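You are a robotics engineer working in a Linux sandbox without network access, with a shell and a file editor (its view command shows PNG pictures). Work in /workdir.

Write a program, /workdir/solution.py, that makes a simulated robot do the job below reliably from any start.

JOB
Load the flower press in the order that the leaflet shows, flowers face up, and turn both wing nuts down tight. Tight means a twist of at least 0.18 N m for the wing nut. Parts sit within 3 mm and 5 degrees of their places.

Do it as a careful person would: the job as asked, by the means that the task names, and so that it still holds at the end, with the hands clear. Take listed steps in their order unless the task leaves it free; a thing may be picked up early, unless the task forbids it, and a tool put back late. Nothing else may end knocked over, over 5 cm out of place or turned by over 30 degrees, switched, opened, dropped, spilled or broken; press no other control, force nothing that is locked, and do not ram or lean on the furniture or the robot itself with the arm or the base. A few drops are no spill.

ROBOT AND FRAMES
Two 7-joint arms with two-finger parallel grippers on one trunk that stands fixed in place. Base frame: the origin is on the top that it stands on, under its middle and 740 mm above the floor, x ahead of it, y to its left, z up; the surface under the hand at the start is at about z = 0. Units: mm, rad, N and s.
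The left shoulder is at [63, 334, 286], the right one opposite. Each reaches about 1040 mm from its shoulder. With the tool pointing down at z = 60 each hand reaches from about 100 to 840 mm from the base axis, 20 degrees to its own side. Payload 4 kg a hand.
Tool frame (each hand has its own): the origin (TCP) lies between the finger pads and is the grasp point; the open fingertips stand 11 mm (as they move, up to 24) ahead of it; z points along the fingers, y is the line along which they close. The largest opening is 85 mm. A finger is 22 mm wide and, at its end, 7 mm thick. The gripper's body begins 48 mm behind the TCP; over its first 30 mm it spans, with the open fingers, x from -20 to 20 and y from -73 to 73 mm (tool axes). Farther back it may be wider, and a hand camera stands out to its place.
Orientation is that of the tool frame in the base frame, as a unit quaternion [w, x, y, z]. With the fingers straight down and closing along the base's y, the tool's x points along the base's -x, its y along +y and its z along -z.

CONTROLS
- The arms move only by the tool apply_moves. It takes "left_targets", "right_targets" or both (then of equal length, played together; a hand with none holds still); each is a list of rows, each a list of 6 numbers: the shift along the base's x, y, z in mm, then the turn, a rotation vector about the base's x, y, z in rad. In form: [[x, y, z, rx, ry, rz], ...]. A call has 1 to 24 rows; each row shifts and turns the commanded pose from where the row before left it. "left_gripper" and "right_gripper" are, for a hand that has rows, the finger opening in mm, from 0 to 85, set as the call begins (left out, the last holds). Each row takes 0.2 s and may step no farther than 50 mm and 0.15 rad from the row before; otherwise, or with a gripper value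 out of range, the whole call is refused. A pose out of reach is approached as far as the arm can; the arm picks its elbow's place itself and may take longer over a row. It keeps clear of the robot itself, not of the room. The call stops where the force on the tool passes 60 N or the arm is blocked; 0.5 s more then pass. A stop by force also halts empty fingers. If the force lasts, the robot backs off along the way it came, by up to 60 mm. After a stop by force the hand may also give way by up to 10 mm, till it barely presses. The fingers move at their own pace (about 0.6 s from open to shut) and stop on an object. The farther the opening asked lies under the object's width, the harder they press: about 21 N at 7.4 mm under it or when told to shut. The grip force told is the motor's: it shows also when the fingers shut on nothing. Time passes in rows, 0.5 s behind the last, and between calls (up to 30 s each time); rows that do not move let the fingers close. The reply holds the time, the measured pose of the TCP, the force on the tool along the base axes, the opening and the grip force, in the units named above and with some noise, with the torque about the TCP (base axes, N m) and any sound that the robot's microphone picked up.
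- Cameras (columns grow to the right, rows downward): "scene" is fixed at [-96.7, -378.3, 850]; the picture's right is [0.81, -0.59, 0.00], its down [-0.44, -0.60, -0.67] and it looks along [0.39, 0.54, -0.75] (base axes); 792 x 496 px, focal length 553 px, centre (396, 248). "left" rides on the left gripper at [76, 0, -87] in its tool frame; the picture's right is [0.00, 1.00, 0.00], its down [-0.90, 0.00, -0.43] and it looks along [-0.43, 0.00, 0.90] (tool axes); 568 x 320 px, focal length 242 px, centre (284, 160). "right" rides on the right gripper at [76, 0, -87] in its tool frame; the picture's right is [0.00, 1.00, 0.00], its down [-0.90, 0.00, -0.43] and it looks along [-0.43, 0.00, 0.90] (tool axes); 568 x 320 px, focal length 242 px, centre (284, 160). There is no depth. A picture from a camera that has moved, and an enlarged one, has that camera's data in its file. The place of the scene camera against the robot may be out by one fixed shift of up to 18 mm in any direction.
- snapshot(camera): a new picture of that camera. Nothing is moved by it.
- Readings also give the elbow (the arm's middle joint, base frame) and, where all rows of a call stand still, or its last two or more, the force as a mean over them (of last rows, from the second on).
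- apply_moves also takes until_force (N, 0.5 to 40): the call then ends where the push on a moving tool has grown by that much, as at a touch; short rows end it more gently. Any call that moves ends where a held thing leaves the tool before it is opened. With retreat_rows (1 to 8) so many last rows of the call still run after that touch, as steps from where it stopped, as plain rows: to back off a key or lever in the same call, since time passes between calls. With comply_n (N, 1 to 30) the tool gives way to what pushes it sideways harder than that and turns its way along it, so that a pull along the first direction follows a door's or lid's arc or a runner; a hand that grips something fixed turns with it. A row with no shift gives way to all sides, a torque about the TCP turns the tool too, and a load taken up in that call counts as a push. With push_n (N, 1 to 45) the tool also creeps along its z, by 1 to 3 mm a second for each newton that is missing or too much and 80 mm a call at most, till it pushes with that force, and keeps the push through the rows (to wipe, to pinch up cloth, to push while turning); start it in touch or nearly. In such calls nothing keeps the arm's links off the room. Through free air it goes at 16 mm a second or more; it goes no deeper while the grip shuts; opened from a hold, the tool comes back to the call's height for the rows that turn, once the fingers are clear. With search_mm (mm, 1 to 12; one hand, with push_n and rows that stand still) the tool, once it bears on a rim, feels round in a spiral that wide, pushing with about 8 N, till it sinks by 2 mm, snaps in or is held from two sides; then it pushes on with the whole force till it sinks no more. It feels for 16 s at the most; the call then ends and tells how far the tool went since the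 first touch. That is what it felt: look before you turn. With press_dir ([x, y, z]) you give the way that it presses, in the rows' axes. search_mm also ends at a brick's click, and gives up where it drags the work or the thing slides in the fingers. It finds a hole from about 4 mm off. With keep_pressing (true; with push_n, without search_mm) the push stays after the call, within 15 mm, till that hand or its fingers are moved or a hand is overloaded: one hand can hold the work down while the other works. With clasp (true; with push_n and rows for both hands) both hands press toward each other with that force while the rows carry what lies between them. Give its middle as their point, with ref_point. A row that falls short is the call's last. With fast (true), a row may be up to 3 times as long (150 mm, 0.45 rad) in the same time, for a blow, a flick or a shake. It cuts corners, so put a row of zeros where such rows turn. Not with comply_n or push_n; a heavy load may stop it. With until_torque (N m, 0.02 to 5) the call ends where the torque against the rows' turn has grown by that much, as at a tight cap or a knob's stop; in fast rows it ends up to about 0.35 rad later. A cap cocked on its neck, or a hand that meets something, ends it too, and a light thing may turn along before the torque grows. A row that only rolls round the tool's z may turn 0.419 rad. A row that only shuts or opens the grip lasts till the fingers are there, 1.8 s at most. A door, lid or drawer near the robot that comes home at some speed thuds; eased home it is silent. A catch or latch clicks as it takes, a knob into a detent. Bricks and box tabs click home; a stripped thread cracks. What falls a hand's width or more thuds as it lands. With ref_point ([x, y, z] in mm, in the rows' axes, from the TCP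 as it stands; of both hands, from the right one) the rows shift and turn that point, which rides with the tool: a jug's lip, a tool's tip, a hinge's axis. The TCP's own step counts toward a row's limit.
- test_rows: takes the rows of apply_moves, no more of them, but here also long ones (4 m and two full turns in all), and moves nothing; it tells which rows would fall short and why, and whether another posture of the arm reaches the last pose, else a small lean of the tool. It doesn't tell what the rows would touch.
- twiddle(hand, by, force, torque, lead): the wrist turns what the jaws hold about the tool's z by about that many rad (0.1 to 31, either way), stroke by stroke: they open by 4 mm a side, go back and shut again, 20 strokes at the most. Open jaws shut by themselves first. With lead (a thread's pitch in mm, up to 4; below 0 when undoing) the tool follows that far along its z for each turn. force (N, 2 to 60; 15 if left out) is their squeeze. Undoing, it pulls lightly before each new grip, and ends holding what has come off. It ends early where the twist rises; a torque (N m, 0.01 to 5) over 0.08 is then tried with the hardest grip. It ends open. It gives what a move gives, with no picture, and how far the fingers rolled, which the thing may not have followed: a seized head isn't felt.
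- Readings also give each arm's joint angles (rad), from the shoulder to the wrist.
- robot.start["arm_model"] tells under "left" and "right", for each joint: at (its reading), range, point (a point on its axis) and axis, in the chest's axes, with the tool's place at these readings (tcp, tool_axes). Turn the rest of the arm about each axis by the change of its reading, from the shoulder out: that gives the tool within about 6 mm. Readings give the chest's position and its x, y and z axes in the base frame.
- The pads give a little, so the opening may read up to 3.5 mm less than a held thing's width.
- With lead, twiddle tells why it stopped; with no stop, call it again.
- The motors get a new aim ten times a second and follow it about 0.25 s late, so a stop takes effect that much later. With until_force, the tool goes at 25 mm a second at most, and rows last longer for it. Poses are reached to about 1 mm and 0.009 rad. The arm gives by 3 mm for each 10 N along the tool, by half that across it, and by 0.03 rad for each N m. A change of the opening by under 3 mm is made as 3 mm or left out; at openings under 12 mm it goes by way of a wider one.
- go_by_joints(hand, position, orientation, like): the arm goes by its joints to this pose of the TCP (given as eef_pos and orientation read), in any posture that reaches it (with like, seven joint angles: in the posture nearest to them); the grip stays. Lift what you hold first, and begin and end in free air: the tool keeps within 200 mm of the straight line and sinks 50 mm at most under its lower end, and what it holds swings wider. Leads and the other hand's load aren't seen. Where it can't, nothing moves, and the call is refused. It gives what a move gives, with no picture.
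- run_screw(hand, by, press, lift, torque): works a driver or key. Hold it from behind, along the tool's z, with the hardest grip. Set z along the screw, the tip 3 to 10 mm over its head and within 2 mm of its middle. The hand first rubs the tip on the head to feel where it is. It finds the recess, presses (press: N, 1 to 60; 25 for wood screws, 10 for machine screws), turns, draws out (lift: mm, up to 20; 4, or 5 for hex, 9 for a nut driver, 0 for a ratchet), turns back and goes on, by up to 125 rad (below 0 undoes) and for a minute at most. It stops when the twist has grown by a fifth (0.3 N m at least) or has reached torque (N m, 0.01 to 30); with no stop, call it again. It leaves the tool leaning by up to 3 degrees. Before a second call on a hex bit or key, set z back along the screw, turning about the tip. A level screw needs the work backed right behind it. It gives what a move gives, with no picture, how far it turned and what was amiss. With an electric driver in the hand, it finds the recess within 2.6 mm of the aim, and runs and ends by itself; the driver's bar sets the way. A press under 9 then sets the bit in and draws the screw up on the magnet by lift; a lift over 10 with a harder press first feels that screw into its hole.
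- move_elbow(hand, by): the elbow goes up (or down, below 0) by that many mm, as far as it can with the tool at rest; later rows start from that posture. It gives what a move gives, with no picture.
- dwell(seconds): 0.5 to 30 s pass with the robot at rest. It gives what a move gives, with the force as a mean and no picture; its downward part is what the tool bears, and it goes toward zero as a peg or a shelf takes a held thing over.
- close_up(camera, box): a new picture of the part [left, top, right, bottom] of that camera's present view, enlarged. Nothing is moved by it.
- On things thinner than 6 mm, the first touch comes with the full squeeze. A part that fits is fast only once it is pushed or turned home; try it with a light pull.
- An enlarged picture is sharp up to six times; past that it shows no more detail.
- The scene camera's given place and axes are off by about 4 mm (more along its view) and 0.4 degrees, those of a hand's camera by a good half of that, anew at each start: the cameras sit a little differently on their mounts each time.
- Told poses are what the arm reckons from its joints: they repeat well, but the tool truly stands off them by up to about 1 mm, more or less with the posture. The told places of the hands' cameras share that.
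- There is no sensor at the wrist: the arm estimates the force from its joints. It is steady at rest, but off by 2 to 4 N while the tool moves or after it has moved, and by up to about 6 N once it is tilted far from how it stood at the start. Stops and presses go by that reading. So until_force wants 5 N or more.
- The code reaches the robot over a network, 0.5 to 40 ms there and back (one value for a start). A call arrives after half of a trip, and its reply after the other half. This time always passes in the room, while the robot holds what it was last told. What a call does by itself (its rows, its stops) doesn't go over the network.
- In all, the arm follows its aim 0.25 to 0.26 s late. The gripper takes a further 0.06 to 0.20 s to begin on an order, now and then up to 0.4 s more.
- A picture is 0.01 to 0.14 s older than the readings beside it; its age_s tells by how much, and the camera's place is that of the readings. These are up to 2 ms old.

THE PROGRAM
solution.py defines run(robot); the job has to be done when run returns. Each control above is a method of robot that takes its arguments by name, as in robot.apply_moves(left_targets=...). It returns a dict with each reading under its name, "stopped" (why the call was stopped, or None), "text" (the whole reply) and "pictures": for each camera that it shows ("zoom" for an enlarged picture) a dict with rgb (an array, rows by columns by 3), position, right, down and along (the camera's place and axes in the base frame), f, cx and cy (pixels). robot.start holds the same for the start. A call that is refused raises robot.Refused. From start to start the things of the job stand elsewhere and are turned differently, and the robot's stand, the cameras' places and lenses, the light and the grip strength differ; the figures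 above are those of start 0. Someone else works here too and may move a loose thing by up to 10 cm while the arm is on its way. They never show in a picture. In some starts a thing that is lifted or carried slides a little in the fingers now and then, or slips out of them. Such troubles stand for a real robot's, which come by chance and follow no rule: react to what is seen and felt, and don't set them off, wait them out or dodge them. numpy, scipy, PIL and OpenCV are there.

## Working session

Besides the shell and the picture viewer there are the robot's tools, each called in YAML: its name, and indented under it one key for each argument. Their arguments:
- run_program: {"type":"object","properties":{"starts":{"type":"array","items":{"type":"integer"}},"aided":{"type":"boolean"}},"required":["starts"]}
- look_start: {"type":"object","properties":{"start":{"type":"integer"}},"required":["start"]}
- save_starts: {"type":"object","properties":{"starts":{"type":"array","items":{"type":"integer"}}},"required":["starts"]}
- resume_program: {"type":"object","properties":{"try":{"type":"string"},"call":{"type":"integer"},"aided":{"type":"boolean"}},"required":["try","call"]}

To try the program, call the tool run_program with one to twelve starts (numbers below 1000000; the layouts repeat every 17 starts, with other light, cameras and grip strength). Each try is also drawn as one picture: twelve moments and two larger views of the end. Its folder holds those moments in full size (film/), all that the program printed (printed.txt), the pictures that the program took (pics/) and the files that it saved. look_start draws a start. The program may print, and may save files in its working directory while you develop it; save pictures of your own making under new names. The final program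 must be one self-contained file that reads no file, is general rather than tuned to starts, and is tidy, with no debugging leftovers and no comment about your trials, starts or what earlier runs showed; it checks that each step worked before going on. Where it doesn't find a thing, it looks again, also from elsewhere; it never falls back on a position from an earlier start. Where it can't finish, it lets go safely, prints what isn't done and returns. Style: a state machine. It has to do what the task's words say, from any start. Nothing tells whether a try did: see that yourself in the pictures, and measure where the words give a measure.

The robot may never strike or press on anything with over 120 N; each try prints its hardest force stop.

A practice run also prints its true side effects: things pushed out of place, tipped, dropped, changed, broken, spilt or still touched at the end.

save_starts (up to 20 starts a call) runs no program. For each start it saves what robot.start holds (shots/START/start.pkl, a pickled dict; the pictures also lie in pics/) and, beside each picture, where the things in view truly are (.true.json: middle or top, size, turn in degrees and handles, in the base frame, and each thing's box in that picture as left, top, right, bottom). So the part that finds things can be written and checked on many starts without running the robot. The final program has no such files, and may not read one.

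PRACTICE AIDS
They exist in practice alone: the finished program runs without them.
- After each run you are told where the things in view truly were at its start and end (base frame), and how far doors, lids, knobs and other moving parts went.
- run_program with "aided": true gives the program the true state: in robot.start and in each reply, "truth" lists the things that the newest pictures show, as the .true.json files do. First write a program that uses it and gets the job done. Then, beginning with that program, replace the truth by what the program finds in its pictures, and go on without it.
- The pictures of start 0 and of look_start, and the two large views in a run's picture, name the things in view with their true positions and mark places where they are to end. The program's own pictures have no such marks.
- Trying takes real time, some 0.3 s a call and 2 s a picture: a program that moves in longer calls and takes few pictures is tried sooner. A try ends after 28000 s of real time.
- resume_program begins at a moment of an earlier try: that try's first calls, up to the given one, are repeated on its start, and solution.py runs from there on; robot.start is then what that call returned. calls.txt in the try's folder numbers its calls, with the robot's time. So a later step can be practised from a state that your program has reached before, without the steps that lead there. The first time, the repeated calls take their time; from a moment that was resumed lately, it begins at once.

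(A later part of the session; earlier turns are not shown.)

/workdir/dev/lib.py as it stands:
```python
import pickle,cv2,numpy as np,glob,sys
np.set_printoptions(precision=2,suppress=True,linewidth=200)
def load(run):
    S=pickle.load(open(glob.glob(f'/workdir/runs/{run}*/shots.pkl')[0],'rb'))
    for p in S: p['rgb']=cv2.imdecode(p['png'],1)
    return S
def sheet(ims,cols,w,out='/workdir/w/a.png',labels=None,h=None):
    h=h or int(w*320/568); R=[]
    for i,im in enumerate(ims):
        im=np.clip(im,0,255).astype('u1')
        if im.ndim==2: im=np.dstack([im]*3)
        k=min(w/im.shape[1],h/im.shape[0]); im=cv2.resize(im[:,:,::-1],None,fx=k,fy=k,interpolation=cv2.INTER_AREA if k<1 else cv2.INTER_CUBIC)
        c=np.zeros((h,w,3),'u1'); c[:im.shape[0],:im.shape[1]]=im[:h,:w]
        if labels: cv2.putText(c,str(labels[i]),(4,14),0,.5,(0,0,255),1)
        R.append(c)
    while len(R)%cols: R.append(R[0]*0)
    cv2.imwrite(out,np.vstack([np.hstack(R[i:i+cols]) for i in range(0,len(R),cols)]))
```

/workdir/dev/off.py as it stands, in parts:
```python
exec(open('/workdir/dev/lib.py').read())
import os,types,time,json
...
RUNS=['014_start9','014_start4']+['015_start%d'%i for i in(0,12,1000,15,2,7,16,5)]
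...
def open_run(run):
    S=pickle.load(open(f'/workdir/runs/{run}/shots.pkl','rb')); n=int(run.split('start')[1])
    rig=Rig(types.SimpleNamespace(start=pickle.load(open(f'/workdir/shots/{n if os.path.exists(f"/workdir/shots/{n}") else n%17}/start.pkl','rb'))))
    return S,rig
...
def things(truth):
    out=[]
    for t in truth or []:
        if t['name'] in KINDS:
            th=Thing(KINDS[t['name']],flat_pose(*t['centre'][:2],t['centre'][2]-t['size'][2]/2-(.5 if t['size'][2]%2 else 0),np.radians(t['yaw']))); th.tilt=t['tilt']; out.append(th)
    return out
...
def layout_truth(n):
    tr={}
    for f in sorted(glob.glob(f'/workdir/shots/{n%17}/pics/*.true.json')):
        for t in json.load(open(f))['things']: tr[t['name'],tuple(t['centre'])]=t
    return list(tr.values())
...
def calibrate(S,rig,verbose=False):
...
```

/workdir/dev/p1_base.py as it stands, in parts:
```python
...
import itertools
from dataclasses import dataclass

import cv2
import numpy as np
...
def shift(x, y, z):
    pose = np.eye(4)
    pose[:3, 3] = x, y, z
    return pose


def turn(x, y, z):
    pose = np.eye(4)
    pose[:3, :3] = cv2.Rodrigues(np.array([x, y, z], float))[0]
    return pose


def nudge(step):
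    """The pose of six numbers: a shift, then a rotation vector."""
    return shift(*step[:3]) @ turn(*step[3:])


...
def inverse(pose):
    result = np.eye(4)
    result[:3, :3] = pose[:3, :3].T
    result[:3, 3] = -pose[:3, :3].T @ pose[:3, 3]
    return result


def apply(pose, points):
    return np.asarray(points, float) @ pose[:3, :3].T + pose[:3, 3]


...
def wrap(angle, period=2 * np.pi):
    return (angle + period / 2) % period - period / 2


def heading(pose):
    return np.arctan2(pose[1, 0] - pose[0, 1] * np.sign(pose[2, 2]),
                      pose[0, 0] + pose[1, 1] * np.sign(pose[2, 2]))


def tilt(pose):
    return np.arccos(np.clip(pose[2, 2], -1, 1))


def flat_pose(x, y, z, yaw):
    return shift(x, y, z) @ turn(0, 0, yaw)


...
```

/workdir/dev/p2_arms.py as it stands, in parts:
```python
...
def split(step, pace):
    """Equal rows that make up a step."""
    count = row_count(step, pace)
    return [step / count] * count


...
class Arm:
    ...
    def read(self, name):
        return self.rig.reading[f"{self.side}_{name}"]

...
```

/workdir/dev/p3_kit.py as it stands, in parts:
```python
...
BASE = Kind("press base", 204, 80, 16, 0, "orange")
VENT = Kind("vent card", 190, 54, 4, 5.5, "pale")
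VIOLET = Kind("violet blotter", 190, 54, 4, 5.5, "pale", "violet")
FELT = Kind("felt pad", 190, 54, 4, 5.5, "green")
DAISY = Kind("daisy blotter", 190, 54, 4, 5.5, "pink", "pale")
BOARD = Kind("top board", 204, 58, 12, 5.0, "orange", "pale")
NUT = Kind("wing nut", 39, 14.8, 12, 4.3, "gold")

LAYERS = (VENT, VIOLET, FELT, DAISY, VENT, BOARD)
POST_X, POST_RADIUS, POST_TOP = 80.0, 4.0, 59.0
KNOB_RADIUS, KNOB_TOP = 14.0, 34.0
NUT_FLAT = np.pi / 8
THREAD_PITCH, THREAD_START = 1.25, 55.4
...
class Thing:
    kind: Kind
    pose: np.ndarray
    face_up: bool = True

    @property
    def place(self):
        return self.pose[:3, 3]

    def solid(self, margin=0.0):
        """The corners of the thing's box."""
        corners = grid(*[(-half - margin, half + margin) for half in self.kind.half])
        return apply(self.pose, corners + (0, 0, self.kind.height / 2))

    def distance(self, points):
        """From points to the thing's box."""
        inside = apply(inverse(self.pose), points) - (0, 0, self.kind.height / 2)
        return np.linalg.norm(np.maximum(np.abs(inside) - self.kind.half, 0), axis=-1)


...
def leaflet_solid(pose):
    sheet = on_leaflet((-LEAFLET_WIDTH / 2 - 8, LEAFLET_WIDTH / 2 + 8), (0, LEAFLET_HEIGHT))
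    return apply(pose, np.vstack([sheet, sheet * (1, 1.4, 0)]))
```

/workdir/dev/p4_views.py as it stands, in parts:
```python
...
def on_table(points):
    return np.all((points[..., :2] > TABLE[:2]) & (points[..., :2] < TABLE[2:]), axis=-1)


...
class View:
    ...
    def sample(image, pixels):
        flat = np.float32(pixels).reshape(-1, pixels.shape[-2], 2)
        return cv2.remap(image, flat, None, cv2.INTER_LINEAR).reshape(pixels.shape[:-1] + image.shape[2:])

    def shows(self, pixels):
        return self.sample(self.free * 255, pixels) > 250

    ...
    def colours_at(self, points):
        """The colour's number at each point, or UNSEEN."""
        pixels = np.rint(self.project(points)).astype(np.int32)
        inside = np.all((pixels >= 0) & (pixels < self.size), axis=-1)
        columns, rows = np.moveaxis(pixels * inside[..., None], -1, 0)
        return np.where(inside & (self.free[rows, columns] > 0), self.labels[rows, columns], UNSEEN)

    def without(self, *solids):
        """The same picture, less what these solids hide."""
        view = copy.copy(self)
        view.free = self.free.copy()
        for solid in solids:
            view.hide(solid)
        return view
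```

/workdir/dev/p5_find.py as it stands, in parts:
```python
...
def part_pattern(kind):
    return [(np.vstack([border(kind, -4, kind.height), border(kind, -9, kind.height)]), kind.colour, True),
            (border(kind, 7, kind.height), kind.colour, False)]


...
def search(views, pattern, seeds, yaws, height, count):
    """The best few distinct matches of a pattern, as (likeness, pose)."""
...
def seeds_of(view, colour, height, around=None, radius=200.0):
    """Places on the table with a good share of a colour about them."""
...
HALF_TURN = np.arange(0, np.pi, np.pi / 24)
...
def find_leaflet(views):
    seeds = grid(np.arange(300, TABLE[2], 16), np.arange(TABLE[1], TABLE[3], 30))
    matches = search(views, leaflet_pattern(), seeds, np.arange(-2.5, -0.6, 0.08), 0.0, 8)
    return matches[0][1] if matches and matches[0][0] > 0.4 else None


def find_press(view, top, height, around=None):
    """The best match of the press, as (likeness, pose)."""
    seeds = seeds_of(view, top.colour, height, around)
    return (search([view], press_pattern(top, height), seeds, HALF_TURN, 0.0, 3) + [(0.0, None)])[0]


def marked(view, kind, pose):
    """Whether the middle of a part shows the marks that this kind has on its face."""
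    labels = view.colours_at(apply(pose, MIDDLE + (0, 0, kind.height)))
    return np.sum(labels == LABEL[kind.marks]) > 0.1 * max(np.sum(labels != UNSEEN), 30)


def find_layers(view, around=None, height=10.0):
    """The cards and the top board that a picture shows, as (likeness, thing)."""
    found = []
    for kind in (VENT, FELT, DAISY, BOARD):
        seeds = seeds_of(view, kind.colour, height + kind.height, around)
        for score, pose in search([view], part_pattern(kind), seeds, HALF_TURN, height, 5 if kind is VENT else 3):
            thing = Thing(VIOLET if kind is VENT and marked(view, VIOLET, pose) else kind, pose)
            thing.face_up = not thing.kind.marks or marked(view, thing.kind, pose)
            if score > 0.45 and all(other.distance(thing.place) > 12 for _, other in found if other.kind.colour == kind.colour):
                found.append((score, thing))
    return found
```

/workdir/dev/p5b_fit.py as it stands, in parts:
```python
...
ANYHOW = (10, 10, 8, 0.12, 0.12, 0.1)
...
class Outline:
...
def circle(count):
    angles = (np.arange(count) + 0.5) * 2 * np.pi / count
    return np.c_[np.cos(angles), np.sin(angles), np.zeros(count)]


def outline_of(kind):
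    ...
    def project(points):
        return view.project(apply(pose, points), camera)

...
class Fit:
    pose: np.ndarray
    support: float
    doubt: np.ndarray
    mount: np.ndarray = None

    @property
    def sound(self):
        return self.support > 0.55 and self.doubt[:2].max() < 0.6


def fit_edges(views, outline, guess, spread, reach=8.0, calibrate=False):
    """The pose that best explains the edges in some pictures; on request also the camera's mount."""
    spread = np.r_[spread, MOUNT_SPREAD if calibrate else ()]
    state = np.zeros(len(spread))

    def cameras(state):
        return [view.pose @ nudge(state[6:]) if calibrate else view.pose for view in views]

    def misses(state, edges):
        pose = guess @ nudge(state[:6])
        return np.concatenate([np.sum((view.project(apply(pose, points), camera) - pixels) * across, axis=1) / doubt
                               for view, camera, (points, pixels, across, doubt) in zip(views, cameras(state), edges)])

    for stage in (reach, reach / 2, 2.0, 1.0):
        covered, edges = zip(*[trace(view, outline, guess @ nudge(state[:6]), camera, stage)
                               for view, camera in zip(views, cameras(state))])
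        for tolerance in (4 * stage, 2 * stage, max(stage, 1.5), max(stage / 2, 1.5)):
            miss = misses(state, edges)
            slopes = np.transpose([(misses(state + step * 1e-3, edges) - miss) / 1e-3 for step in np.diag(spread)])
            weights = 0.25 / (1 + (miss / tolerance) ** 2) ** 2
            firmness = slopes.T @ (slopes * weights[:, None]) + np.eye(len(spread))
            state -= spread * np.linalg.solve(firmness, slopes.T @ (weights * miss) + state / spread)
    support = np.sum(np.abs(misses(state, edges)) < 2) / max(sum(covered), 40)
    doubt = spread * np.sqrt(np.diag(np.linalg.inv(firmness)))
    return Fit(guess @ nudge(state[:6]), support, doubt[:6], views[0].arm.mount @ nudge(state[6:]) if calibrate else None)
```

```bash
cd /workdir
cat > dev/p5c_shape.py <<'E'


# ---------------------------------------------------------------------------------------------
# Measuring poses by silhouettes
# ---------------------------------------------------------------------------------------------

@dataclass
class Shape:
    """Convex solids to paint in order (1 the thing, -1 its ground, 0 either), and what tells the two apart."""
    coats: list
    evidence: Callable

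    def paint(self, view, pose):
        canvas = np.zeros(view.free.shape, np.int8)
        for solid, value in self.coats:
            pixels = np.clip(view.project(apply(pose, solid)), -9000, 9000)
            cv2.fillConvexPoly(canvas, cv2.convexHull(np.int32(pixels * 16)), value, shift=4)
        return canvas


def drum(radius, *heights):
    return np.vstack([circle(20) * radius + (0, 0, height) for height in heights])


def wing(side, margin):
    profile = np.array([(6.5, 5), (15, 9.5), (19.4, 15), (18, 21), (12, 21.5), (6.8, 10.5)])
    profile = profile + margin * np.sign(profile - profile.mean(axis=0))
    return np.array([(side * x, y, z) for x, z in profile for y in (-1.55 - margin, 1.55 + margin)])


def yellower(view, ground):
    return (ground[1] - view.tones[..., 1] - 0.26) / 0.12


def whiter(view, ground):
    return np.minimum(view.tones[..., 1] - ground[1] - 0.2, view.tones[..., 2] - ground[2] + 0.35) / 0.1


def warm(view, _ground):
    return (view.tones[..., 0] - view.tones[..., 1] - 0.42) / 0.2


def layer_shape(kind):
    own = [LABEL[colour] for colour in (kind.colour, kind.marks) if colour]
    thing = Thing(kind, np.eye(4))
    return Shape([(thing.solid(7), -1), (thing.solid(), 1)], lambda view, _: 2.0 * np.isin(view.labels, own) - 1)


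def loaded_press_shape():
    base, board = Thing(BASE, np.eye(4)), Thing(BOARD, shift(0, 0, STACK_TOP - BOARD.height))
    return Shape([(np.vstack([base.solid(6), board.solid(6)]), -1), (np.vstack([base.solid(), board.solid()]), 0),
                  (base.solid(), 1), (board.solid(), 1)], warm)


NUT_SHAPE = Shape([(drum(13.5, 0, 9), -1), (wing(-1, 2.5), -1), (wing(1, 2.5), -1), (drum(10.5, 0, 2.4), 1),
                   (drum(8, 0, NUT.height), 1), (wing(-1, 0), 1), (wing(1, 0), 1), (drum(NUT.hole, NUT.height), 0)],
                  yellower)
POST_SHAPE = Shape([(drum(6.5, -4, 2), -1), (drum(POST_RADIUS, -20, -6), 0),
                    (np.vstack([drum(POST_RADIUS, -8, -1.2), drum(POST_RADIUS - 1, 0)]), 1)], whiter)
PRESS_SHAPE = loaded_press_shape()


def climb(merit, steps):
    """The numbers, near zero, with the highest merit; they are sought by ever finer steps."""
    moves = np.diag(steps)[np.nonzero(steps)]
    state = np.zeros(len(steps))
    best = merit(state)
    for _ in range(5):
        for _ in range(12):
            before = state
            for move in (*moves, *-moves):
                if (value := merit(state + move)) > best:
                    state, best = state + move, value
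            if state is before:
                break
            while (value := merit(2 * state - before)) > best:
                before, state, best = state, 2 * state - before, value
        moves = moves / 2
    return state


def fit_shape(views, shape, guesses, steps):
    """The pose, near the best of some guesses, whose silhouette agrees most with the pictures."""
    evidence = []
    for view in views:
        ground = view.tones[(shape.paint(view, guesses[0]) < 0) & (view.free > 0)]
        ground = np.median(ground, axis=0) if len(ground) else np.zeros(3)
        evidence.append(np.float32(np.clip(shape.evidence(view, ground), -1, 1) * view.free))

    def merit(pose):
        return sum(np.vdot(np.float32(shape.paint(view, pose)), seen) for view, seen in zip(views, evidence))

    def support(view, seen):
        canvas = shape.paint(view, pose) * view.free
        return min(np.sum(seen[canvas == value]) * value / max(np.sum(canvas == value), 100) for value in (1, -1))

    guess = max(guesses, key=merit)
    pose = guess @ nudge(climb(lambda state: merit(guess @ nudge(state)), steps))
    return Fit(pose, (1 + min(map(support, views, evidence))) / 2)


def nut_poses(middle):
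    """How a nut can lie with its middle at a point: upright, and on its side."""
    return [[flat_pose(*middle, yaw) @ turn(roll, 0, 0) @ shift(0, 0, -NUT_MIDDLE) for yaw in yaws]
            for roll, yaws in ((0.0, HALF_TURN[::2]), (1.85, 2 * HALF_TURN))]


def measure_nut(views, around):
    """The pose of the nut that lies nearest to a point, however it lies."""
    firmness, pull = np.eye(3) * 1e-4, np.asarray(around) * 1e-4
    for view in views:
        rays = [ray for _, ray in gold_patches(view, around)]
        if not rays:
            return Fit(shift(*around), 0.0)
        eye = view.pose[:3, 3]
        ray = max(rays, key=lambda ray: ray @ (around - eye))
        across = np.eye(3) - np.outer(ray, ray)
        firmness, pull = firmness + across, pull + across @ eye
    upright, lying = nut_poses(np.linalg.solve(firmness, pull))
    fit = fit_shape(views, NUT_SHAPE, upright, (1.5, 1.5, 1.5, 0, 0, 0.1))
    if fit.support > 0.85:
        return fit
    others = [fit_shape(views, NUT_SHAPE, guesses, (1.5, 1.5, 1.5, 0.15, 0.15, 0.15)) for guesses in (upright, lying)]
    return max([fit] + others, key=lambda each: each.support + 0.03 * (each is fit))


def measure_layer(views, thing, spread=ANYHOW):
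    """The pose of a card or board; its silhouette helps where the edges are not found near the guess."""
    outline = outline_of(thing.kind)
    fit = fit_edges(views, outline, thing.pose, spread)
    if fit.support > 0.75:
        return fit
    rough = fit_shape(views, layer_shape(thing.kind), [thing.pose], np.multiply(spread, 0.6))
    return max(fit, fit_edges(views, outline, rough.pose, spread, 4.0), key=lambda each: each.support)
E
python3 - <<'E'
import re
def sub(f,a,b):
    s=open(f).read(); assert a in s,(f,a); open(f,'w').write(s.replace(a,b))
sub('/workdir/dev/p1_base.py','from dataclasses import dataclass\n','from dataclasses import dataclass\nfrom typing import Callable\n')
sub('/workdir/dev/p1_base.py','''    return np.arctan2(pose[1, 0] - pose[0, 1] * np.sign(pose[2, 2]),
                      pose[0, 0] + pose[1, 1] * np.sign(pose[2, 2]))''','''    """The yaw of a thing that lies about flat, or of a tool that points down or ahead."""
    up = 1 if pose[2, 2] > 0.5 else -1
    return np.arctan2(pose[1, 0] - up * pose[0, 1], pose[0, 0] + up * pose[1, 1])''')
sub('/workdir/dev/p3_kit.py','39, 14.8, 12, 4.3, "gold"','39, 14.8, 9.5, 4.0, "gold"')
sub('/workdir/dev/p3_kit.py','KNOB_RADIUS, KNOB_TOP = 14.0, 34.0\nNUT_FLAT = np.pi / 8','STACK_TOP = BASE.height + sum(kind.height for kind in LAYERS)\nNUT_FLAT, NUT_MIDDLE = np.pi / 8, 7.0')
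sub('/workdir/dev/p3_kit.py','    face_up: bool = True\n','    face_up: bool = True\n    likeness: float = 1.0\n')
f='/workdir/dev/p5_find.py'
s=open(f).read(); s=s[:s.index('def find_layers')]+'''def find_layers(view, around=None, height=10.0):
    """The cards and the top board that a picture shows."""
    found = []
    for kind in (VENT, FELT, DAISY, BOARD):
        seeds = seeds_of(view, kind.colour, height + kind.height, around)
        for score, pose in search([view], part_pattern(kind), seeds, HALF_TURN, height, 5 if kind is VENT else 3):
            seen = VIOLET if kind is VENT and marked(view, VIOLET, pose) else kind
            if score > 0.4:
                found.append(Thing(seen, pose, not seen.marks or marked(view, seen, pose), score))
    return found


def gold_patches(view, around):
    """Gold patches of about a nut's size, were they as high as this point, each as (area in mm2, ray)."""
    gold = cv2.morphologyEx(np.uint8(view.labels == LABEL["gold"]) & view.free, cv2.MORPH_CLOSE, np.ones((3, 3)))
    _, _, stats, centres = cv2.connectedComponentsWithStats(gold)
    rays = np.c_[(centres[1:] - view.centre) / view.focal, np.ones(len(centres) - 1)] @ view.pose[:3, :3].T
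    depths = (around[2] - view.pose[2, 3]) / np.minimum(rays[:, 2], -0.01)
    areas = stats[1:, cv2.CC_STAT_AREA] * (depths / view.focal) ** 2
    return [(area, ray / np.linalg.norm(ray)) for area, ray in zip(areas, rays) if 70 < area < 1000]


def find_nuts(view):
    found, eye = [], view.pose[:3, 3]
    for area, ray in gold_patches(view, (0, 0, NUT_MIDDLE)):
        place = eye + ray * (NUT_MIDDLE - eye[2]) / ray[2]
        alone = np.mean(np.isin(view.colours_at(place + circle(24) * 30), (LABEL["mat"], UNSEEN)))
        if on_table(place):
            found.append(Thing(NUT, shift(*place[:2], 0), True, min(area / 250, 1) * (0.5 + alone / 2)))
    return found
'''
open(f,'w').write(s)
f='/workdir/dev/p5b_fit.py'
sub(f,'''    support: float
    doubt: np.ndarray
    mount: np.ndarray = None

    @property
    def sound(self):
        return self.support > 0.55 and self.doubt[:2].max() < 0.6
''','''    support: float
    doubt: float = 0.0
    mount: np.ndarray = None

    @property
    def sound(self):
        return self.support > 0.6 and self.doubt < 0.8
''')
sub(f,'''    support = np.sum(np.abs(misses(state, edges)) < 2) / max(sum(covered), 40)
    doubt = spread * np.sqrt(np.diag(np.linalg.inv(firmness)))
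    return Fit(guess @ nudge(state[:6]), support, doubt[:6], views[0].arm.mount @ nudge(state[6:]) if calibrate else None)''',
'''    hits = np.split(np.abs(misses(state, edges)) < 2, np.cumsum([len(points) for points, *_ in edges]))
    support = min([hit.sum() / count for hit, count in zip(hits, covered) if count > 30], default=0.0)
    doubt = (spread * np.sqrt(np.diag(np.linalg.inv(firmness))))[:2].max()
    mount = views[0].arm.mount @ nudge(state[6:]) if calibrate else None
    return Fit(guess @ nudge(state[:6]), support, doubt, mount)''')
E
cat > dev/t8.py <<'E'
exec(open('/workdir/dev/off.py').read())
for run in RUNS:
    S,rig=open_run(run); V=[view(p,rig) for p in S[:3]]; calibrate(S,rig); L=find_leaflet(V)
    T=[t for t in things(layout_truth(int(run.split('start')[1])))+[t for v in V for t in things(v.truth)] if t.kind is NUT]
    print(run,[['%.2f/%d'%(t.likeness,min(np.linalg.norm(t.place-o.place) for o in T)) for t in find_nuts(v.without(leaflet_solid(L)))] for v in V])
    for n in (0,1):
        W={p['tag'].split()[0]:view(p,rig) for p in S if p['tag'][:3]=='nut' and p['tag'].endswith(' %d'%n)}
        if 'nut2' in W and 'nutlift' in W:
            T=min([t for v in W.values() for t in things(v.truth) if t.kind is NUT and t.place[2]<5],key=lambda t:np.linalg.norm(t.place-W['nut3'].tool[:3,3]))
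            t0=time.time(); F=measure_nut([W['nut2'],W['nut3']],T.place+(4,-3,7)); t1=time.time()-t0
            hold=inverse(F.pose)@W['nutgrip'].tool; G=fit_shape([W['nutlift']],NUT_SHAPE,[W['nutlift'].tool@inverse(hold)],(1,1,0,0,0,.05))
            print('   nut',F.pose[:3,3]-T.place*(1,1,0),'%.3f tilt %.2f sup %.2f %.1fs'%(wrap(heading(F.pose)-heading(T.pose),np.pi),tilt(F.pose),F.support,t1),'hand',(inverse(W['nutlift'].tool)@G.pose)[:3,3],inverse(hold)[:3,3],'%.2f'%G.support)
        W=[view(p,rig) for p in S if p['tag'] in('post1 %d'%n,'post2 %d'%n)]
        if len(W)==4 and run in('015_start15','015_start1000'):
            b=[t for v in W for t in things(v.truth) if t.kind is BASE][0].pose; b[2,3]=0
            for v in W[::2]:
                t0=time.time(); sc,P=find_press(v,BOARD,48,b[:3,3]); F=fit_shape([v],PRESS_SHAPE,[P],(2,2,0,0,0,.02)); print('   press %.2f'%sc,F.pose[:2,3]-b[:2,3],'%.3f %.2f %.1fs'%(wrap(heading(F.pose)-heading(b),np.pi),F.support,time.time()-t0))
            post=b@shift((-80,80)[n],0,59)
            for vs,st in ((W[1::2],1),(W[1:2],0),(W[3:],0)):
                F=fit_shape(vs,POST_SHAPE,[post@shift(1.5,-1,0)],(1,1,st,0,0,0)); print('   post',F.pose[:3,3]-post[:3,3],'%.2f'%F.support)
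E
python3 dev/t8.py
```

```text
014_start9 [['0.33/522', '0.73/538', '0.38/466', '0.28/507', '0.35/448', '0.62/390', '0.47/453', '0.33/349', '0.31/440', '0.35/371', '0.39/269', '0.75/229', '0.98/2', '0.98/6', '0.34/157', '0.57/221', '0.56/264'], ['0.75/385', '0.35/333', '0.26/267', '0.22/251', '0.71/339', '0.33/179', '0.25/225', '1.00/0', '0.71/157', '1.00/2', '0.21/207', '0.24/224'], ['0.39/372', '0.26/330', '0.18/305', '0.62/267', '0.24/296', '0.22/256', '0.32/235', '0.24/158', '0.98/24', '0.98/26', '0.65/477', '0.27/399', '0.41/416', '0.19/534', '0.29/549', '0.67/374', '0.18/474', '0.25/489']]
   nut [ 0.61 -0.24  1.85] 0.003 tilt 0.00 sup 0.94 0.1s hand [ 2.39 -1.7  27.14] [ 0.71 -1.01 27.15] 0.92
014_start4 [['0.83/697', '0.71/460', '0.47/453', '0.37/436', '0.53/409', '0.44/387', '0.64/373', '0.47/322', '0.23/354', '0.28/299', '0.49/248', '0.75/228', '1.00/6'], ['0.23/220', '0.31/204', '0.62/250', '0.60/188', '0.30/144', '0.18/265', '0.73/233', '0.20/119', '0.22/104', '0.38/180', '1.00/0', '0.69/137', '1.00/0', '0.37/220', '0.71/312', '0.23/331', '0.55/369'], ['0.67/243', '0.47/256', '0.54/208', '0.60/685', '0.19/210', '0.39/188', '0.26/232', '0.51/210', '0.33/132', '0.28/758', '0.29/130', '0.34/110', '0.22/191', '0.63/156', '0.31/251', '1.00/8', '1.00/7', '0.28/364', '0.27/374', '0.37/305', '0.39/322', '0.64/448', '0.41/392', '0.29/409']]
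015_start0 [['0.73/467', '0.31/435', '0.38/424', '0.27/369', '0.45/349', '0.38/378', '0.49/303', '0.38/365', '0.44/285', '0.73/144', '0.76/124', '0.96/1', '0.98/1', '0.28/154', '0.81/258', '0.27/110', '0.22/176', '0.21/140', '0.61/229'], ['0.42/335', '0.50/287', '0.28/230', '0.51/298', '0.18/254', '0.20/212', '0.43/234', '0.33/131', '0.83/195', '1.00/0', '0.75/101', '0.98/2'], ['0.34/436', '0.41/381', '0.43/368', '0.48/301', '0.73/252', '0.50/97', '1.00/8', '1.00/8', '0.92/501']]
   nut [0.67 0.47 2.27] -0.017 tilt 0.00 sup 0.91 0.1s hand [ 1.84 -2.33 26.94] [ 0.12 -1.06 26.93] 0.89
015_start12 [['0.73/442', '0.36/433', '0.37/421', '0.28/391', '0.65/332', '0.46/355', '0.32/340', '0.41/280', '0.32/243', '0.52/200', '0.73/224', '1.00/5', '1.00/4', '0.25/267', '0.75/358', '0.22/285'], ['0.31/426', '0.27/392', '0.26/354', '0.88/376', '0.35/281', '0.62/183', '0.98/3', '1.00/2'], ['0.24/605', '0.26/469', '0.69/382', '0.24/477', '0.24/447', '0.30/398', '0.31/355', '0.40/433', '0.21/432', '0.23/240', '0.24/408', '0.34/226', '0.31/185', '0.20/275', '0.19/342', '0.19/312', '0.43/295', '0.50/381', '0.29/266', '1.00/10', '1.00/10']]
   nut [-0.01  0.06  1.32] 0.003 tilt 0.00 sup 0.91 0.1s hand [ 0.63  0.12 28.08] [-0.47  0.24 28.08] 0.92
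   nut [-0.23  1.39  3.31] 0.013 tilt 0.00 sup 0.88 0.1s hand [ 2.86  0.17 25.69] [ 1.09  0.8  25.69] 0.93
015_start1000 [['0.71/476', '0.28/462', '0.31/447', '0.56/393', '0.39/384', '0.38/330', '0.35/369', '0.49/309', '0.73/188', '1.00/2', '0.96/2', '0.23/141', '0.38/153', '0.28/182', '0.39/146', '0.77/226', '0.40/191', '0.33/179'], ['0.39/332', '0.58/283', '0.44/291', '0.34/260', '0.30/243', '0.50/204', '0.65/232', '0.35/162', '0.19/141', '0.59/130', '0.92/3', '0.22/170', '1.00/2'], ['0.90/655', '0.44/450', '0.43/405', '0.43/372', '0.19/332', '0.50/315', '0.75/183', '0.26/118', '1.00/5', '1.00/5', '0.21/215', '0.65/230', '0.28/141', '0.52/199', '0.60/300', '0.27/147', '0.32/164', '0.56/280', '0.27/337', '0.25/246', '0.29/263']]
   nut [-0.11  1.48  1.68] -0.000 tilt 0.00 sup 0.93 0.1s hand [ 2.02 -0.93 27.23] [ 0.71 -1.47 27.22] 0.92
   press 0.85 [-0.4  0.6] 0.000 0.87 0.0s
   press 0.83 [ 3.44 -0.32] 0.002 0.81 0.0s
   post [ 0.05  1.03 -0.31] 0.87
   post [-0.23  0.85  0.  ] 0.98
   post [0.53 0.87 0.  ] 0.88
   nut [0.34 1.4  1.98] -0.006 tilt 0.00 sup 0.91 0.1s hand [ 2.67 -0.65 28.13] [ 0.79 -0.3  28.12] 0.93
   press 0.67 [ 1.33 -1.04] -0.001 0.81 0.1s
   press 0.90 [ 0.15 -0.75] 0.002 0.81 0.1s
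   post [-0.01 -0.26 -0.25] 0.93
   post [ 0.27 -0.08  0.  ] 0.94
   post [-0.2  -0.61  0.  ] 0.97
015_start15 [['0.73/412', '0.28/381', '0.34/370', '0.32/322', '0.38/303', '0.43/322', '0.39/311', '0.51/248', '0.22/205', '0.45/230', '1.00/3', '0.96/3', '0.58/175', '0.70/272', '0.69/239'], ['0.48/358', '0.69/331', '0.54/272', '0.25/272', '0.23/256', '0.35/233', '0.32/183', '0.21/168', '0.75/97', '0.38/141', '1.00/0', '0.93/3'], ['0.60/629', '0.40/548', '0.71/347', '0.23/539', '0.31/535', '0.27/239', '0.52/284', '0.19/266', '0.28/280', '0.32/314', '0.27/323', '1.00/5', '0.28/372', '0.36/236', '0.30/248', '0.73/206', '1.00/5', '0.29/309', '0.23/322', '0.39/67', '0.34/149']]
   nut [ 0.05 -0.08  1.72] -0.010 tilt 0.00 sup 0.93 0.1s hand [ 0.06  1.75 27.98] [ 0.75 -0.07 27.98] 0.00
   press 0.85 [-1.39  0.45] -0.007 0.92 0.1s
   press 0.85 [ 0.07 -0.62] 0.003 0.87 0.1s
   post [-0.14  0.12  0.19] 0.45
   post [-0.07  0.31  0.  ] 0.97
   post [ 0.12 -0.43  0.  ] 0.46
   nut [-0.02 -0.46  1.87] 0.008 tilt 0.00 sup 0.94 0.1s hand [-0.23  1.71 28.23] [ 0.36  1.19 28.23] 0.00
   press 0.74 [0.73 0.24] -0.002 0.92 0.1s
   press 0.82 [0.79 0.62] -0.001 0.87 0.1s
   post [0.12 0.23 0.25] 0.93
   post [ 0.14 -0.03  0.  ] 0.95
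   post [0.1  0.41 0.  ] 0.98
015_start2 [['0.71/455', '0.29/439', '0.33/426', '0.22/388', '0.65/338', '0.35/372', '0.36/356', '0.48/285', '0.47/212', '0.75/214', '1.00/0', '0.22/134', '1.00/1', '0.30/165', '0.73/346', '0.67/257', '0.25/177', '0.26/261'], ['0.22/448', '0.27/236', '0.23/220', '0.25/362', '0.34/173', '0.28/164', '1.00/1', '0.73/164', '0.43/212', '0.98/0'], ['0.29/279', '0.21/236', '0.28/216', '0.23/170', '0.22/158', '1.00/8', '0.25/227', '0.98/7', '0.20/361', '0.25/374', '0.30/294', '0.24/311', '0.73/267', '0.21/431', '0.24/377']]
   nut [ 0.37 -0.34  1.06] 0.001 tilt 0.00 sup 0.92 0.1s hand [ 0.8  -0.62 27.84] [ 0.03  0.79 27.84] 0.94
   nut [0.63 0.61 1.34] -0.004 tilt 0.00 sup 0.94 0.1s hand [ 1.98 -1.02 28.17] [ 1.09  0.43 28.15] 0.93
015_start7 [['0.31/351', '0.73/387', '0.35/341', '0.35/282', '0.50/262', '0.49/221', '0.39/304', '0.36/296', '0.35/207', '1.00/1', '0.30/165', '0.44/188', '0.98/1'], ['0.24/285', '0.90/330', '0.23/267', '0.46/314', '0.38/227', '0.31/186', '1.00/2', '0.68/149', '0.23/194', '0.21/212', '1.00/1'], ['0.37/350', '0.32/303', '0.43/278', '0.24/228', '0.41/218', '0.23/227', '0.32/155', '0.88/336', '0.65/324', '0.25/226', '1.00/4', '0.23/170', '0.21/185', '1.00/3', '0.24/268']]
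   nut [0.16 1.64 1.02] 0.002 tilt 0.00 sup 0.94 0.1s hand [ 0.68 -1.06 28.28] [ 0.36 -0.86 28.28] 0.90
   nut [ 0.31 -0.4   2.52] 0.004 tilt 0.00 sup 0.91 0.1s hand [ 2.92 -0.88 27.09] [ 0.89 -0.24 27.09] 0.93
015_start16 [['0.28/379', '0.33/420', '0.35/358', '0.26/405', '0.20/428', '0.51/291', '0.48/401', '0.44/341', '0.39/265', '0.32/325', '0.44/195', '0.42/236', '1.00/1', '0.59/229', '0.27/223', '1.00/1', '0.25/174', '0.54/273', '0.25/190'], ['0.85/347', '0.21/252', '0.32/237', '0.21/302', '0.77/309', '0.37/187', '0.29/306', '0.33/178', '0.31/262', '1.00/1', '0.52/168', '0.66/229', '1.00/1'], ['0.58/669', '0.28/438', '0.48/402', '0.23/418', '0.32/402', '0.21/336', '0.38/360', '0.35/326', '0.33/289', '0.50/265', '0.29/219', '0.61/226', '0.77/199', '0.73/385', '0.30/474', '0.31/267', '0.60/279', '0.83/350', '0.53/335', '1.00/5', '0.24/303', '0.28/179', '0.27/242', '0.21/254', '1.00/5']]
   nut [0.2  0.28 2.22] 0.003 tilt 0.00 sup 0.90 0.1s hand [ 2.15 -0.85 27.08] [ 0.15  0.05 27.08] 0.87
   nut [0.29 0.21 1.42] -0.008 tilt 0.00 sup 0.94 0.1s hand [ 1.84 -0.55 27.47] [ 1.27 -0.45 27.48] 0.93
015_start5 [['0.40/326', '0.32/350', '0.34/303', '0.29/333', '0.73/338', '0.45/228', '0.45/261', '0.33/203', '0.34/245', '1.00/2', '0.62/157', '0.98/4', '0.56/260', '0.71/342', '0.23/284'], ['0.31/579', '0.88/420', '0.26/356', '0.25/415', '0.28/341', '0.83/356', '0.28/397', '0.38/271', '0.23/318', '0.35/258', '0.67/186', '0.58/183', '0.98/5', '1.00/3'], ['0.92/595', '0.25/319', '0.43/338', '0.28/265', '0.54/309', '0.46/249', '0.25/231', '0.54/209', '0.23/188', '0.28/207', '0.30/406', '0.85/360', '1.00/3', '0.72/410', '0.32/443', '0.30/412', '0.19/265', '0.25/278', '1.00/4', '0.23/350', '0.23/365']]
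   nut [0.34 1.03 2.16] -0.005 tilt 0.00 sup 0.95 0.0s hand [ 0.51 -0.18 26.54] [-0.5   1.31 26.54] 0.72
   nut [1.1  0.81 3.  ] -0.005 tilt 0.00 sup 0.93 0.1s hand [ 2.98  0.35 27.1 ] [ 1.4   1.94 27.09] 0.94
```

```bash
cd /workdir && cat >> dev/off.py <<'E'
def drawshape(v,shape,pose,show=False):
    c=shape.paint(v,pose); im=v.rgb.copy()
    if show:
        g=np.median(v.tones[(c<0)&(v.free>0)],axis=0); im=np.dstack([127+127*np.clip(shape.evidence(v,g),-1,1)*v.free]*3)
    im[cv2.morphologyEx(np.uint8(c>0),cv2.MORPH_GRADIENT,np.ones((2,2)))>0]=(0,0,255); return im
E
cat > dev/t6.py <<'E'
exec(open('/workdir/dev/off.py').read())
ims=[]
for run,n in (('015_start12',1),('015_start15',0),('015_start5',0)):
    S,rig=open_run(run); calibrate(S,rig)
    W={p['tag'].split()[0]:view(p,rig) for p in S if p['tag'][:3]=='nut' and p['tag'].endswith(' %d'%n)}
    T=min([t for v in W.values() for t in things(v.truth) if t.kind is NUT and t.place[2]<5],key=lambda t:np.linalg.norm(t.place-W['nut3'].tool[:3,3]))
    F=measure_nut([W['nut2'],W['nut3']],T.place+(4,-3,7)); hold=inverse(F.pose)@W['nutgrip'].tool; G=fit_shape([W['nutlift']],NUT_SHAPE,[W['nutlift'].tool@inverse(hold)],(1,1,0,0,0,.05))
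    ims+=[drawshape(W['nut3'],NUT_SHAPE,F.pose,1),drawshape(W['nutlift'],NUT_SHAPE,G.pose),drawshape(W['nutlift'],NUT_SHAPE,G.pose,1)]
sheet([im[:,130:440] for im in ims],5,310,h=320)
E
python3 dev/t6.py
```

```text
(no output)
```

View /workdir/w/a.png

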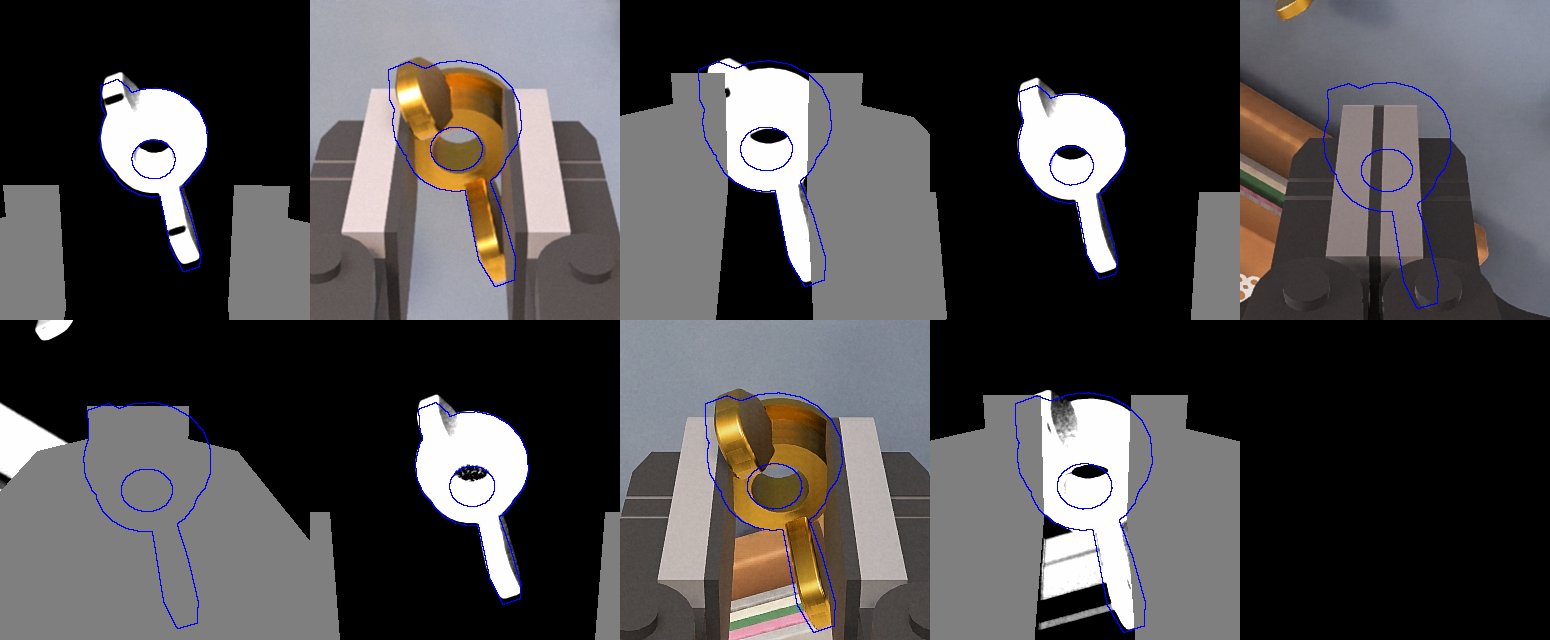

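```bash
cd /workdir && cat > dev/t7.py <<'E'
exec(open('/workdir/dev/off.py').read())
def shape(q):
    rf,hf,rh,hh,t=q[:5]
    W=np.array([(x,y,z) for x,z in q[5:].reshape(-1,2) for y in(-t/2,t/2)])
    return Shape([(drum(rf,0,hf),1),(drum(rh,0,hh),1),(W,1),(W*(-1,1,1),1)],yellower)
score=lambda V,sh,pose:sum(np.vdot(np.float32(sh.paint(v,pose)),v.ev) for v in V)
D=[]
for run in RUNS:
    S,rig=open_run(run); calibrate(S,rig)
    for n in (0,1):
        V=[view(p,rig) for p in S if p['tag'] in('nut2 %d'%n,'nut3 %d'%n)]
        if len(V)<2: continue
        for v in V: v.ev=np.float32(np.clip(yellower(v,np.median(v.tones[v.free>0],0)),-1,1)*v.free)
        T=min([t for v in V for t in things(v.truth) if t.kind is NUT],key=lambda t:np.linalg.norm(t.place-V[-1].tool[:3,3]))
        D.append([V,T.pose@shift(0,0,-T.place[2]),np.zeros(6)])
q=np.array([10.5,2.4,8,9.5,3, 7,4, 13.5,5, 18.5,11.5, 19.2,17, 16.5,20.7, 12,20, 6.5,10.])
for it in range(3):
    sh=shape(q)
    for d in D: d[2]=climb(lambda x:score(d[0],sh,d[1]@nudge(x)),[.8,.8,0,0,0,.04])
    for part in (slice(0,5),slice(5,99)):
        st=np.zeros(19); st[part]=.6
        q=q+climb(lambda x:sum(score(d[0],shape(q+x),d[1]@nudge(d[2])) for d in D),st)
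    print(q,flush=True)
print(np.array([d[2]+climb(lambda x:score(d[0],shape(q),d[1]@nudge(d[2]+x)),[.8,.8,.8,0,0,.04]) for d in D])[:,:3].T)
sheet([drawshape(v,shape(q),d[1]@nudge(d[2]))[:,130:440] for d in D[:3] for v in d[0]],6,310,h=320)
E
time python3 dev/t7.py
```

```text
[10.5   2.62  8.11  9.39  3.3   5.8   5.65 10.35  8.   19.1  12.14 19.27 17.98 18.15 20.55 11.7  20.6   7.1  10.07]
[10.5   2.62  8.11  9.54  3.34  5.5   8.65  9.3  10.1  19.4  13.26 19.27 17.98 18.22 20.4  11.85 21.73  6.8   9.17]
[10.5   2.77  8.11  9.57  3.34  5.5   8.72  9.75 10.1  19.4  13.26 19.31 17.68 18.22 20.4  11.85 21.73  6.72  9.17]
[[-0.05  0.   -0.2   0.3   0.55 -1.05 -0.3   0.15 -0.6   0.4   0.7   0.    0.15  0.05 -0.6   0.2 ]
 [ 0.7   0.9   0.1  -1.05  1.35  0.05  0.1  -0.3   0.2  -0.3   1.45 -0.25 -0.4   0.05 -0.95 -1.3 ]
 [ 0.1   0.    0.    0.9  -0.1   0.    0.35  0.8   0.1   0.    0.    0.    0.1   0.    1.3   2.1 ]]
real	0m19.846s
user	0m19.574s
sys	0m0.378s
```

View /workdir/w/a.png

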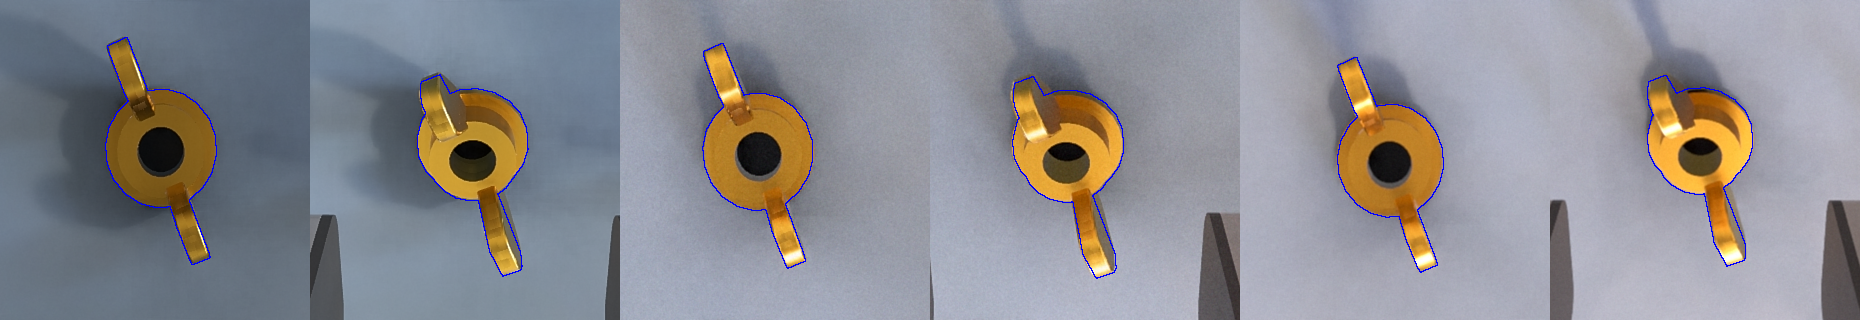

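```bash
cd /workdir && cat >> dev/lib.py <<'E'
def sub(f,a,b):
    f=glob.glob('/workdir/dev/'+f+'_*.py')[0]; s=open(f).read(); assert s.count(a)==1,(f,s.count(a),a); open(f,'w').write(s.replace(a,b))
E
python3 - <<'E'
exec(open('/workdir/dev/lib.py').read())
sub('p5c','[(6.5, 5), (15, 9.5), (19.4, 15), (18, 21), (12, 21.5), (6.8, 10.5)]','[(6, 6), (19.4, 13.2), (19.3, 17.7), (18.2, 20.4), (12, 21.3), (6.7, 9.5)]')
sub('p5c','(-1.55 - margin, 1.55 + margin)','(-1.65 - margin, 1.65 + margin)')
sub('p5c','''(drum(10.5, 0, 2.4), 1),
                   (drum(8, 0, NUT.height), 1), (wing(-1, 0), 1), (wing(1, 0), 1), (drum(NUT.hole, NUT.height), 0)],
                  yellower)''','''(drum(10.5, 0, 2.6), 1),
                   (drum(8.1, 0, NUT.height), 1), (wing(-1, 0), 1), (wing(1, 0), 1)], yellower)''')
sub('p5c','''    return np.minimum(view.tones[..., 1] - ground[1] - 0.2, view.tones[..., 2] - ground[2] + 0.35) / 0.1''',
'''    warmth, ground_warmth = view.tones[..., 0] - view.tones[..., 1], ground[0] - ground[1]
    return np.minimum((ground_warmth + 0.35) / 2 - warmth, view.tones[..., 2] - ground[2] + 0.45) / 0.08''')
sub('p5c','''def climb(merit, steps):
    """The numbers, near zero, with the highest merit; they are sought by ever finer steps."""
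    moves = np.diag(steps)[np.nonzero(steps)]
    state = np.zeros(len(steps))''','''def climb(merit, moves):
    """The numbers, near zero, with the highest merit; they are sought by ever finer moves."""
    state = np.zeros(moves.shape[1])''')
sub('p5c','''    pose = guess @ nudge(climb(lambda state: merit(guess @ nudge(state)), steps))''','''    moves = np.diag(np.float64(steps))
    eye = apply(inverse(guess), np.mean([view.pose[:3, 3] for view in views], axis=0))
    moves[2, :3] = steps[2] * eye / np.linalg.norm(eye)
    pose = guess @ nudge(climb(lambda state: merit(guess @ nudge(state)), moves[np.nonzero(steps)]))''')
E
cat > dev/t9.py <<'E'
exec(open('/workdir/dev/off.py').read())
R=[]
for run in RUNS:
    S,rig=open_run(run); V=[view(p,rig) for p in S[:3]]; L=find_leaflet(V)
    T=[t for t in things(layout_truth(int(run.split('start')[1])))+[t for v in V for t in things(v.truth)] if t.kind is NUT]
    for v in V:
        v=v.without(leaflet_solid(L))
        for t in find_nuts(v):
            P=t.place+(0,0,7)+np.vstack([circle(12)*r for r in(4,6,8)]); lab=v.colours_at(P); tn=v.sample(v.tones,v.project(P))
            ring=v.colours_at(t.place+(0,0,7)+np.vstack([circle(24)*r for r in(17,25)]))
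            R.append([min(np.linalg.norm(t.place-o.place) for o in T)<30,t.likeness,np.mean(lab==LABEL['gold']),*np.median(tn,0),np.mean(ring==LABEL['beech']),np.mean(ring==LABEL['pink']),np.mean(ring==LABEL['mat'])])
R=np.array(R)
print(np.percentile(R[R[:,0]>0],[0,10,50,90,100],axis=0)); print(np.percentile(R[R[:,0]==0],[0,5,50,95,100],axis=0)); F=R[(R[:,0]==0)&(R[:,2]>.5)]; print(len(F),F[np.argsort(F[:,4])][:14])
E
python3 dev/t9.py; python3 dev/t8.py | grep -v '^0' | cut -c1-130 | awk 'NR%2==1 || /post/'
```

```text
[[ 1.    0.91  0.58  0.31 -0.9  -0.73  0.    0.    0.58]
 [ 1.    0.98  0.75  0.33 -0.81 -0.55  0.    0.    0.75]
 [ 1.    1.    0.92  0.36 -0.72 -0.31  0.    0.    0.9 ]
 [ 1.    1.    1.    0.39 -0.62 -0.15  0.04  0.    0.92]
 [ 1.    1.    1.    0.44 -0.55 -0.01  0.08  0.02  0.98]]
[[ 0.    0.18  0.    0.01 -0.53 -1.31  0.    0.    0.  ]
 [ 0.    0.21  0.11  0.1  -0.44 -0.86  0.    0.    0.1 ]
 [ 0.    0.35  0.22  0.26 -0.29 -0.47  0.1   0.    0.35]
 [ 0.    0.75  0.51  0.38 -0.11 -0.21  0.25  0.25  0.5 ]
 [ 0.    0.92  0.89  0.49 -0.01  0.16  0.38  0.35  0.62]]
21 [[ 0.    0.67  0.61  0.34 -0.46 -0.46  0.06  0.    0.38]
 [ 0.    0.71  0.75  0.19 -0.45 -0.34  0.    0.    0.4 ]
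 [ 0.    0.71  0.53  0.14 -0.45 -0.18  0.    0.    0.4 ]
 [ 0.    0.69  0.89  0.35 -0.43 -0.71  0.12  0.02  0.25]
 [ 0.    0.64  0.56  0.28 -0.42 -0.61  0.19  0.    0.31]
 [ 0.    0.59  0.72  0.34 -0.42 -0.62  0.21  0.31  0.21]
 [ 0.    0.56  0.81  0.35 -0.41 -0.59  0.21  0.31  0.19]
 [ 0.    0.54  0.56  0.28 -0.41 -0.82  0.15  0.    0.33]
 [ 0.    0.43  0.56  0.29 -0.39 -0.96  0.17  0.    0.33]
 [ 0.    0.71  0.67  0.29 -0.38 -0.8   0.19  0.    0.33]
 [ 0.    0.48  0.53  0.31 -0.33 -1.04  0.19  0.    0.29]
 [ 0.    0.27  0.56  0.28 -0.31 -0.38  0.25  0.31  0.19]
 [ 0.    0.58  0.72  0.26 -0.31 -0.51  0.    0.    0.33]
 [ 0.    0.32  0.64  0.23 -0.3  -0.38  0.15  0.25  0.19]]
   nut [ 0.62 -0.21  1.54] -0.004 tilt 0.00 sup 0.87 0.1s hand [ 1.72 -0.75 27.46] [ 0.68 -1.   27.46] 0.93
   nut [0.   0.11 0.68] 0.003 tilt 0.00 sup 0.85 0.1s hand [-0.07  0.43 28.72] [-0.5   0.2  28.72] 0.92
   nut [-0.12  1.52  1.76] -0.000 tilt 0.00 sup 0.85 0.1s hand [ 1.87 -0.84 27.15] [ 0.71 -1.51 27.15] 0.90
   press 0.83 [ 3.44 -0.32] 0.002 0.81 0.0s
   post [0.06 1.03 0.06] 0.96
   post [-0.23  0.85  0.  ] 0.97
   post [0.15 1.18 0.  ] 0.97
   nut [0.27 1.44 2.04] -0.006 tilt 0.00 sup 0.85 0.1s hand [ 2.19 -0.94 28.07] [ 0.8  -0.38 28.06] 0.91
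   press 0.90 [ 0.15 -0.75] 0.002 0.81 0.1s
   post [-0.   -0.32 -0.25] 0.95
   post [ 0.27 -0.08  0.  ] 0.97
   post [-0.14 -0.6   0.  ] 0.96
   nut [-0.   -0.15  1.52] -0.010 tilt 0.00 sup 0.86 0.0s hand [-0.44  1.13 28.18] [ 0.68 -0.13 28.18] 0.00
   press 0.85 [ 0.07 -0.62] 0.003 0.87 0.1s
   post [-0.    0.01  0.5 ] 0.95
   post [-0.07  0.31  0.  ] 0.98
   post [-0.07 -0.27  0.  ] 0.98
   nut [ 0.04 -0.39  1.69] 0.008 tilt 0.00 sup 0.86 0.1s hand [-0.82  1.59 28.42] [ 0.34  1.1  28.41] 0.00
   press 0.82 [0.79 0.62] -0.001 0.87 0.1s
   post [0.08 0.1  0.37] 0.96
   post [ 0.14 -0.03  0.  ] 0.98
   post [0.23 0.46 0.  ] 0.98
   nut [ 0.37 -0.34  0.78] 0.008 tilt 0.00 sup 0.85 0.3s hand [ 0.56 -0.52 28.12] [ 0.03  0.79 28.12] 0.92
   nut [0.08 1.71 0.53] 0.002 tilt 0.00 sup 0.88 0.1s hand [ 0.23 -0.9  28.78] [ 0.29 -0.93 28.78] 0.92
   nut [0.07 0.34 1.82] 0.003 tilt 0.00 sup 0.86 0.1s hand [ 1.45 -0.1  27.48] [ 0.01  0.03 27.48] 0.87
   nut [0.1  1.16 3.35] -0.005 tilt 0.00 sup 0.85 0.3s hand [ 1.17  0.54 25.35] [-0.24  1.39 25.35] 0.73
```

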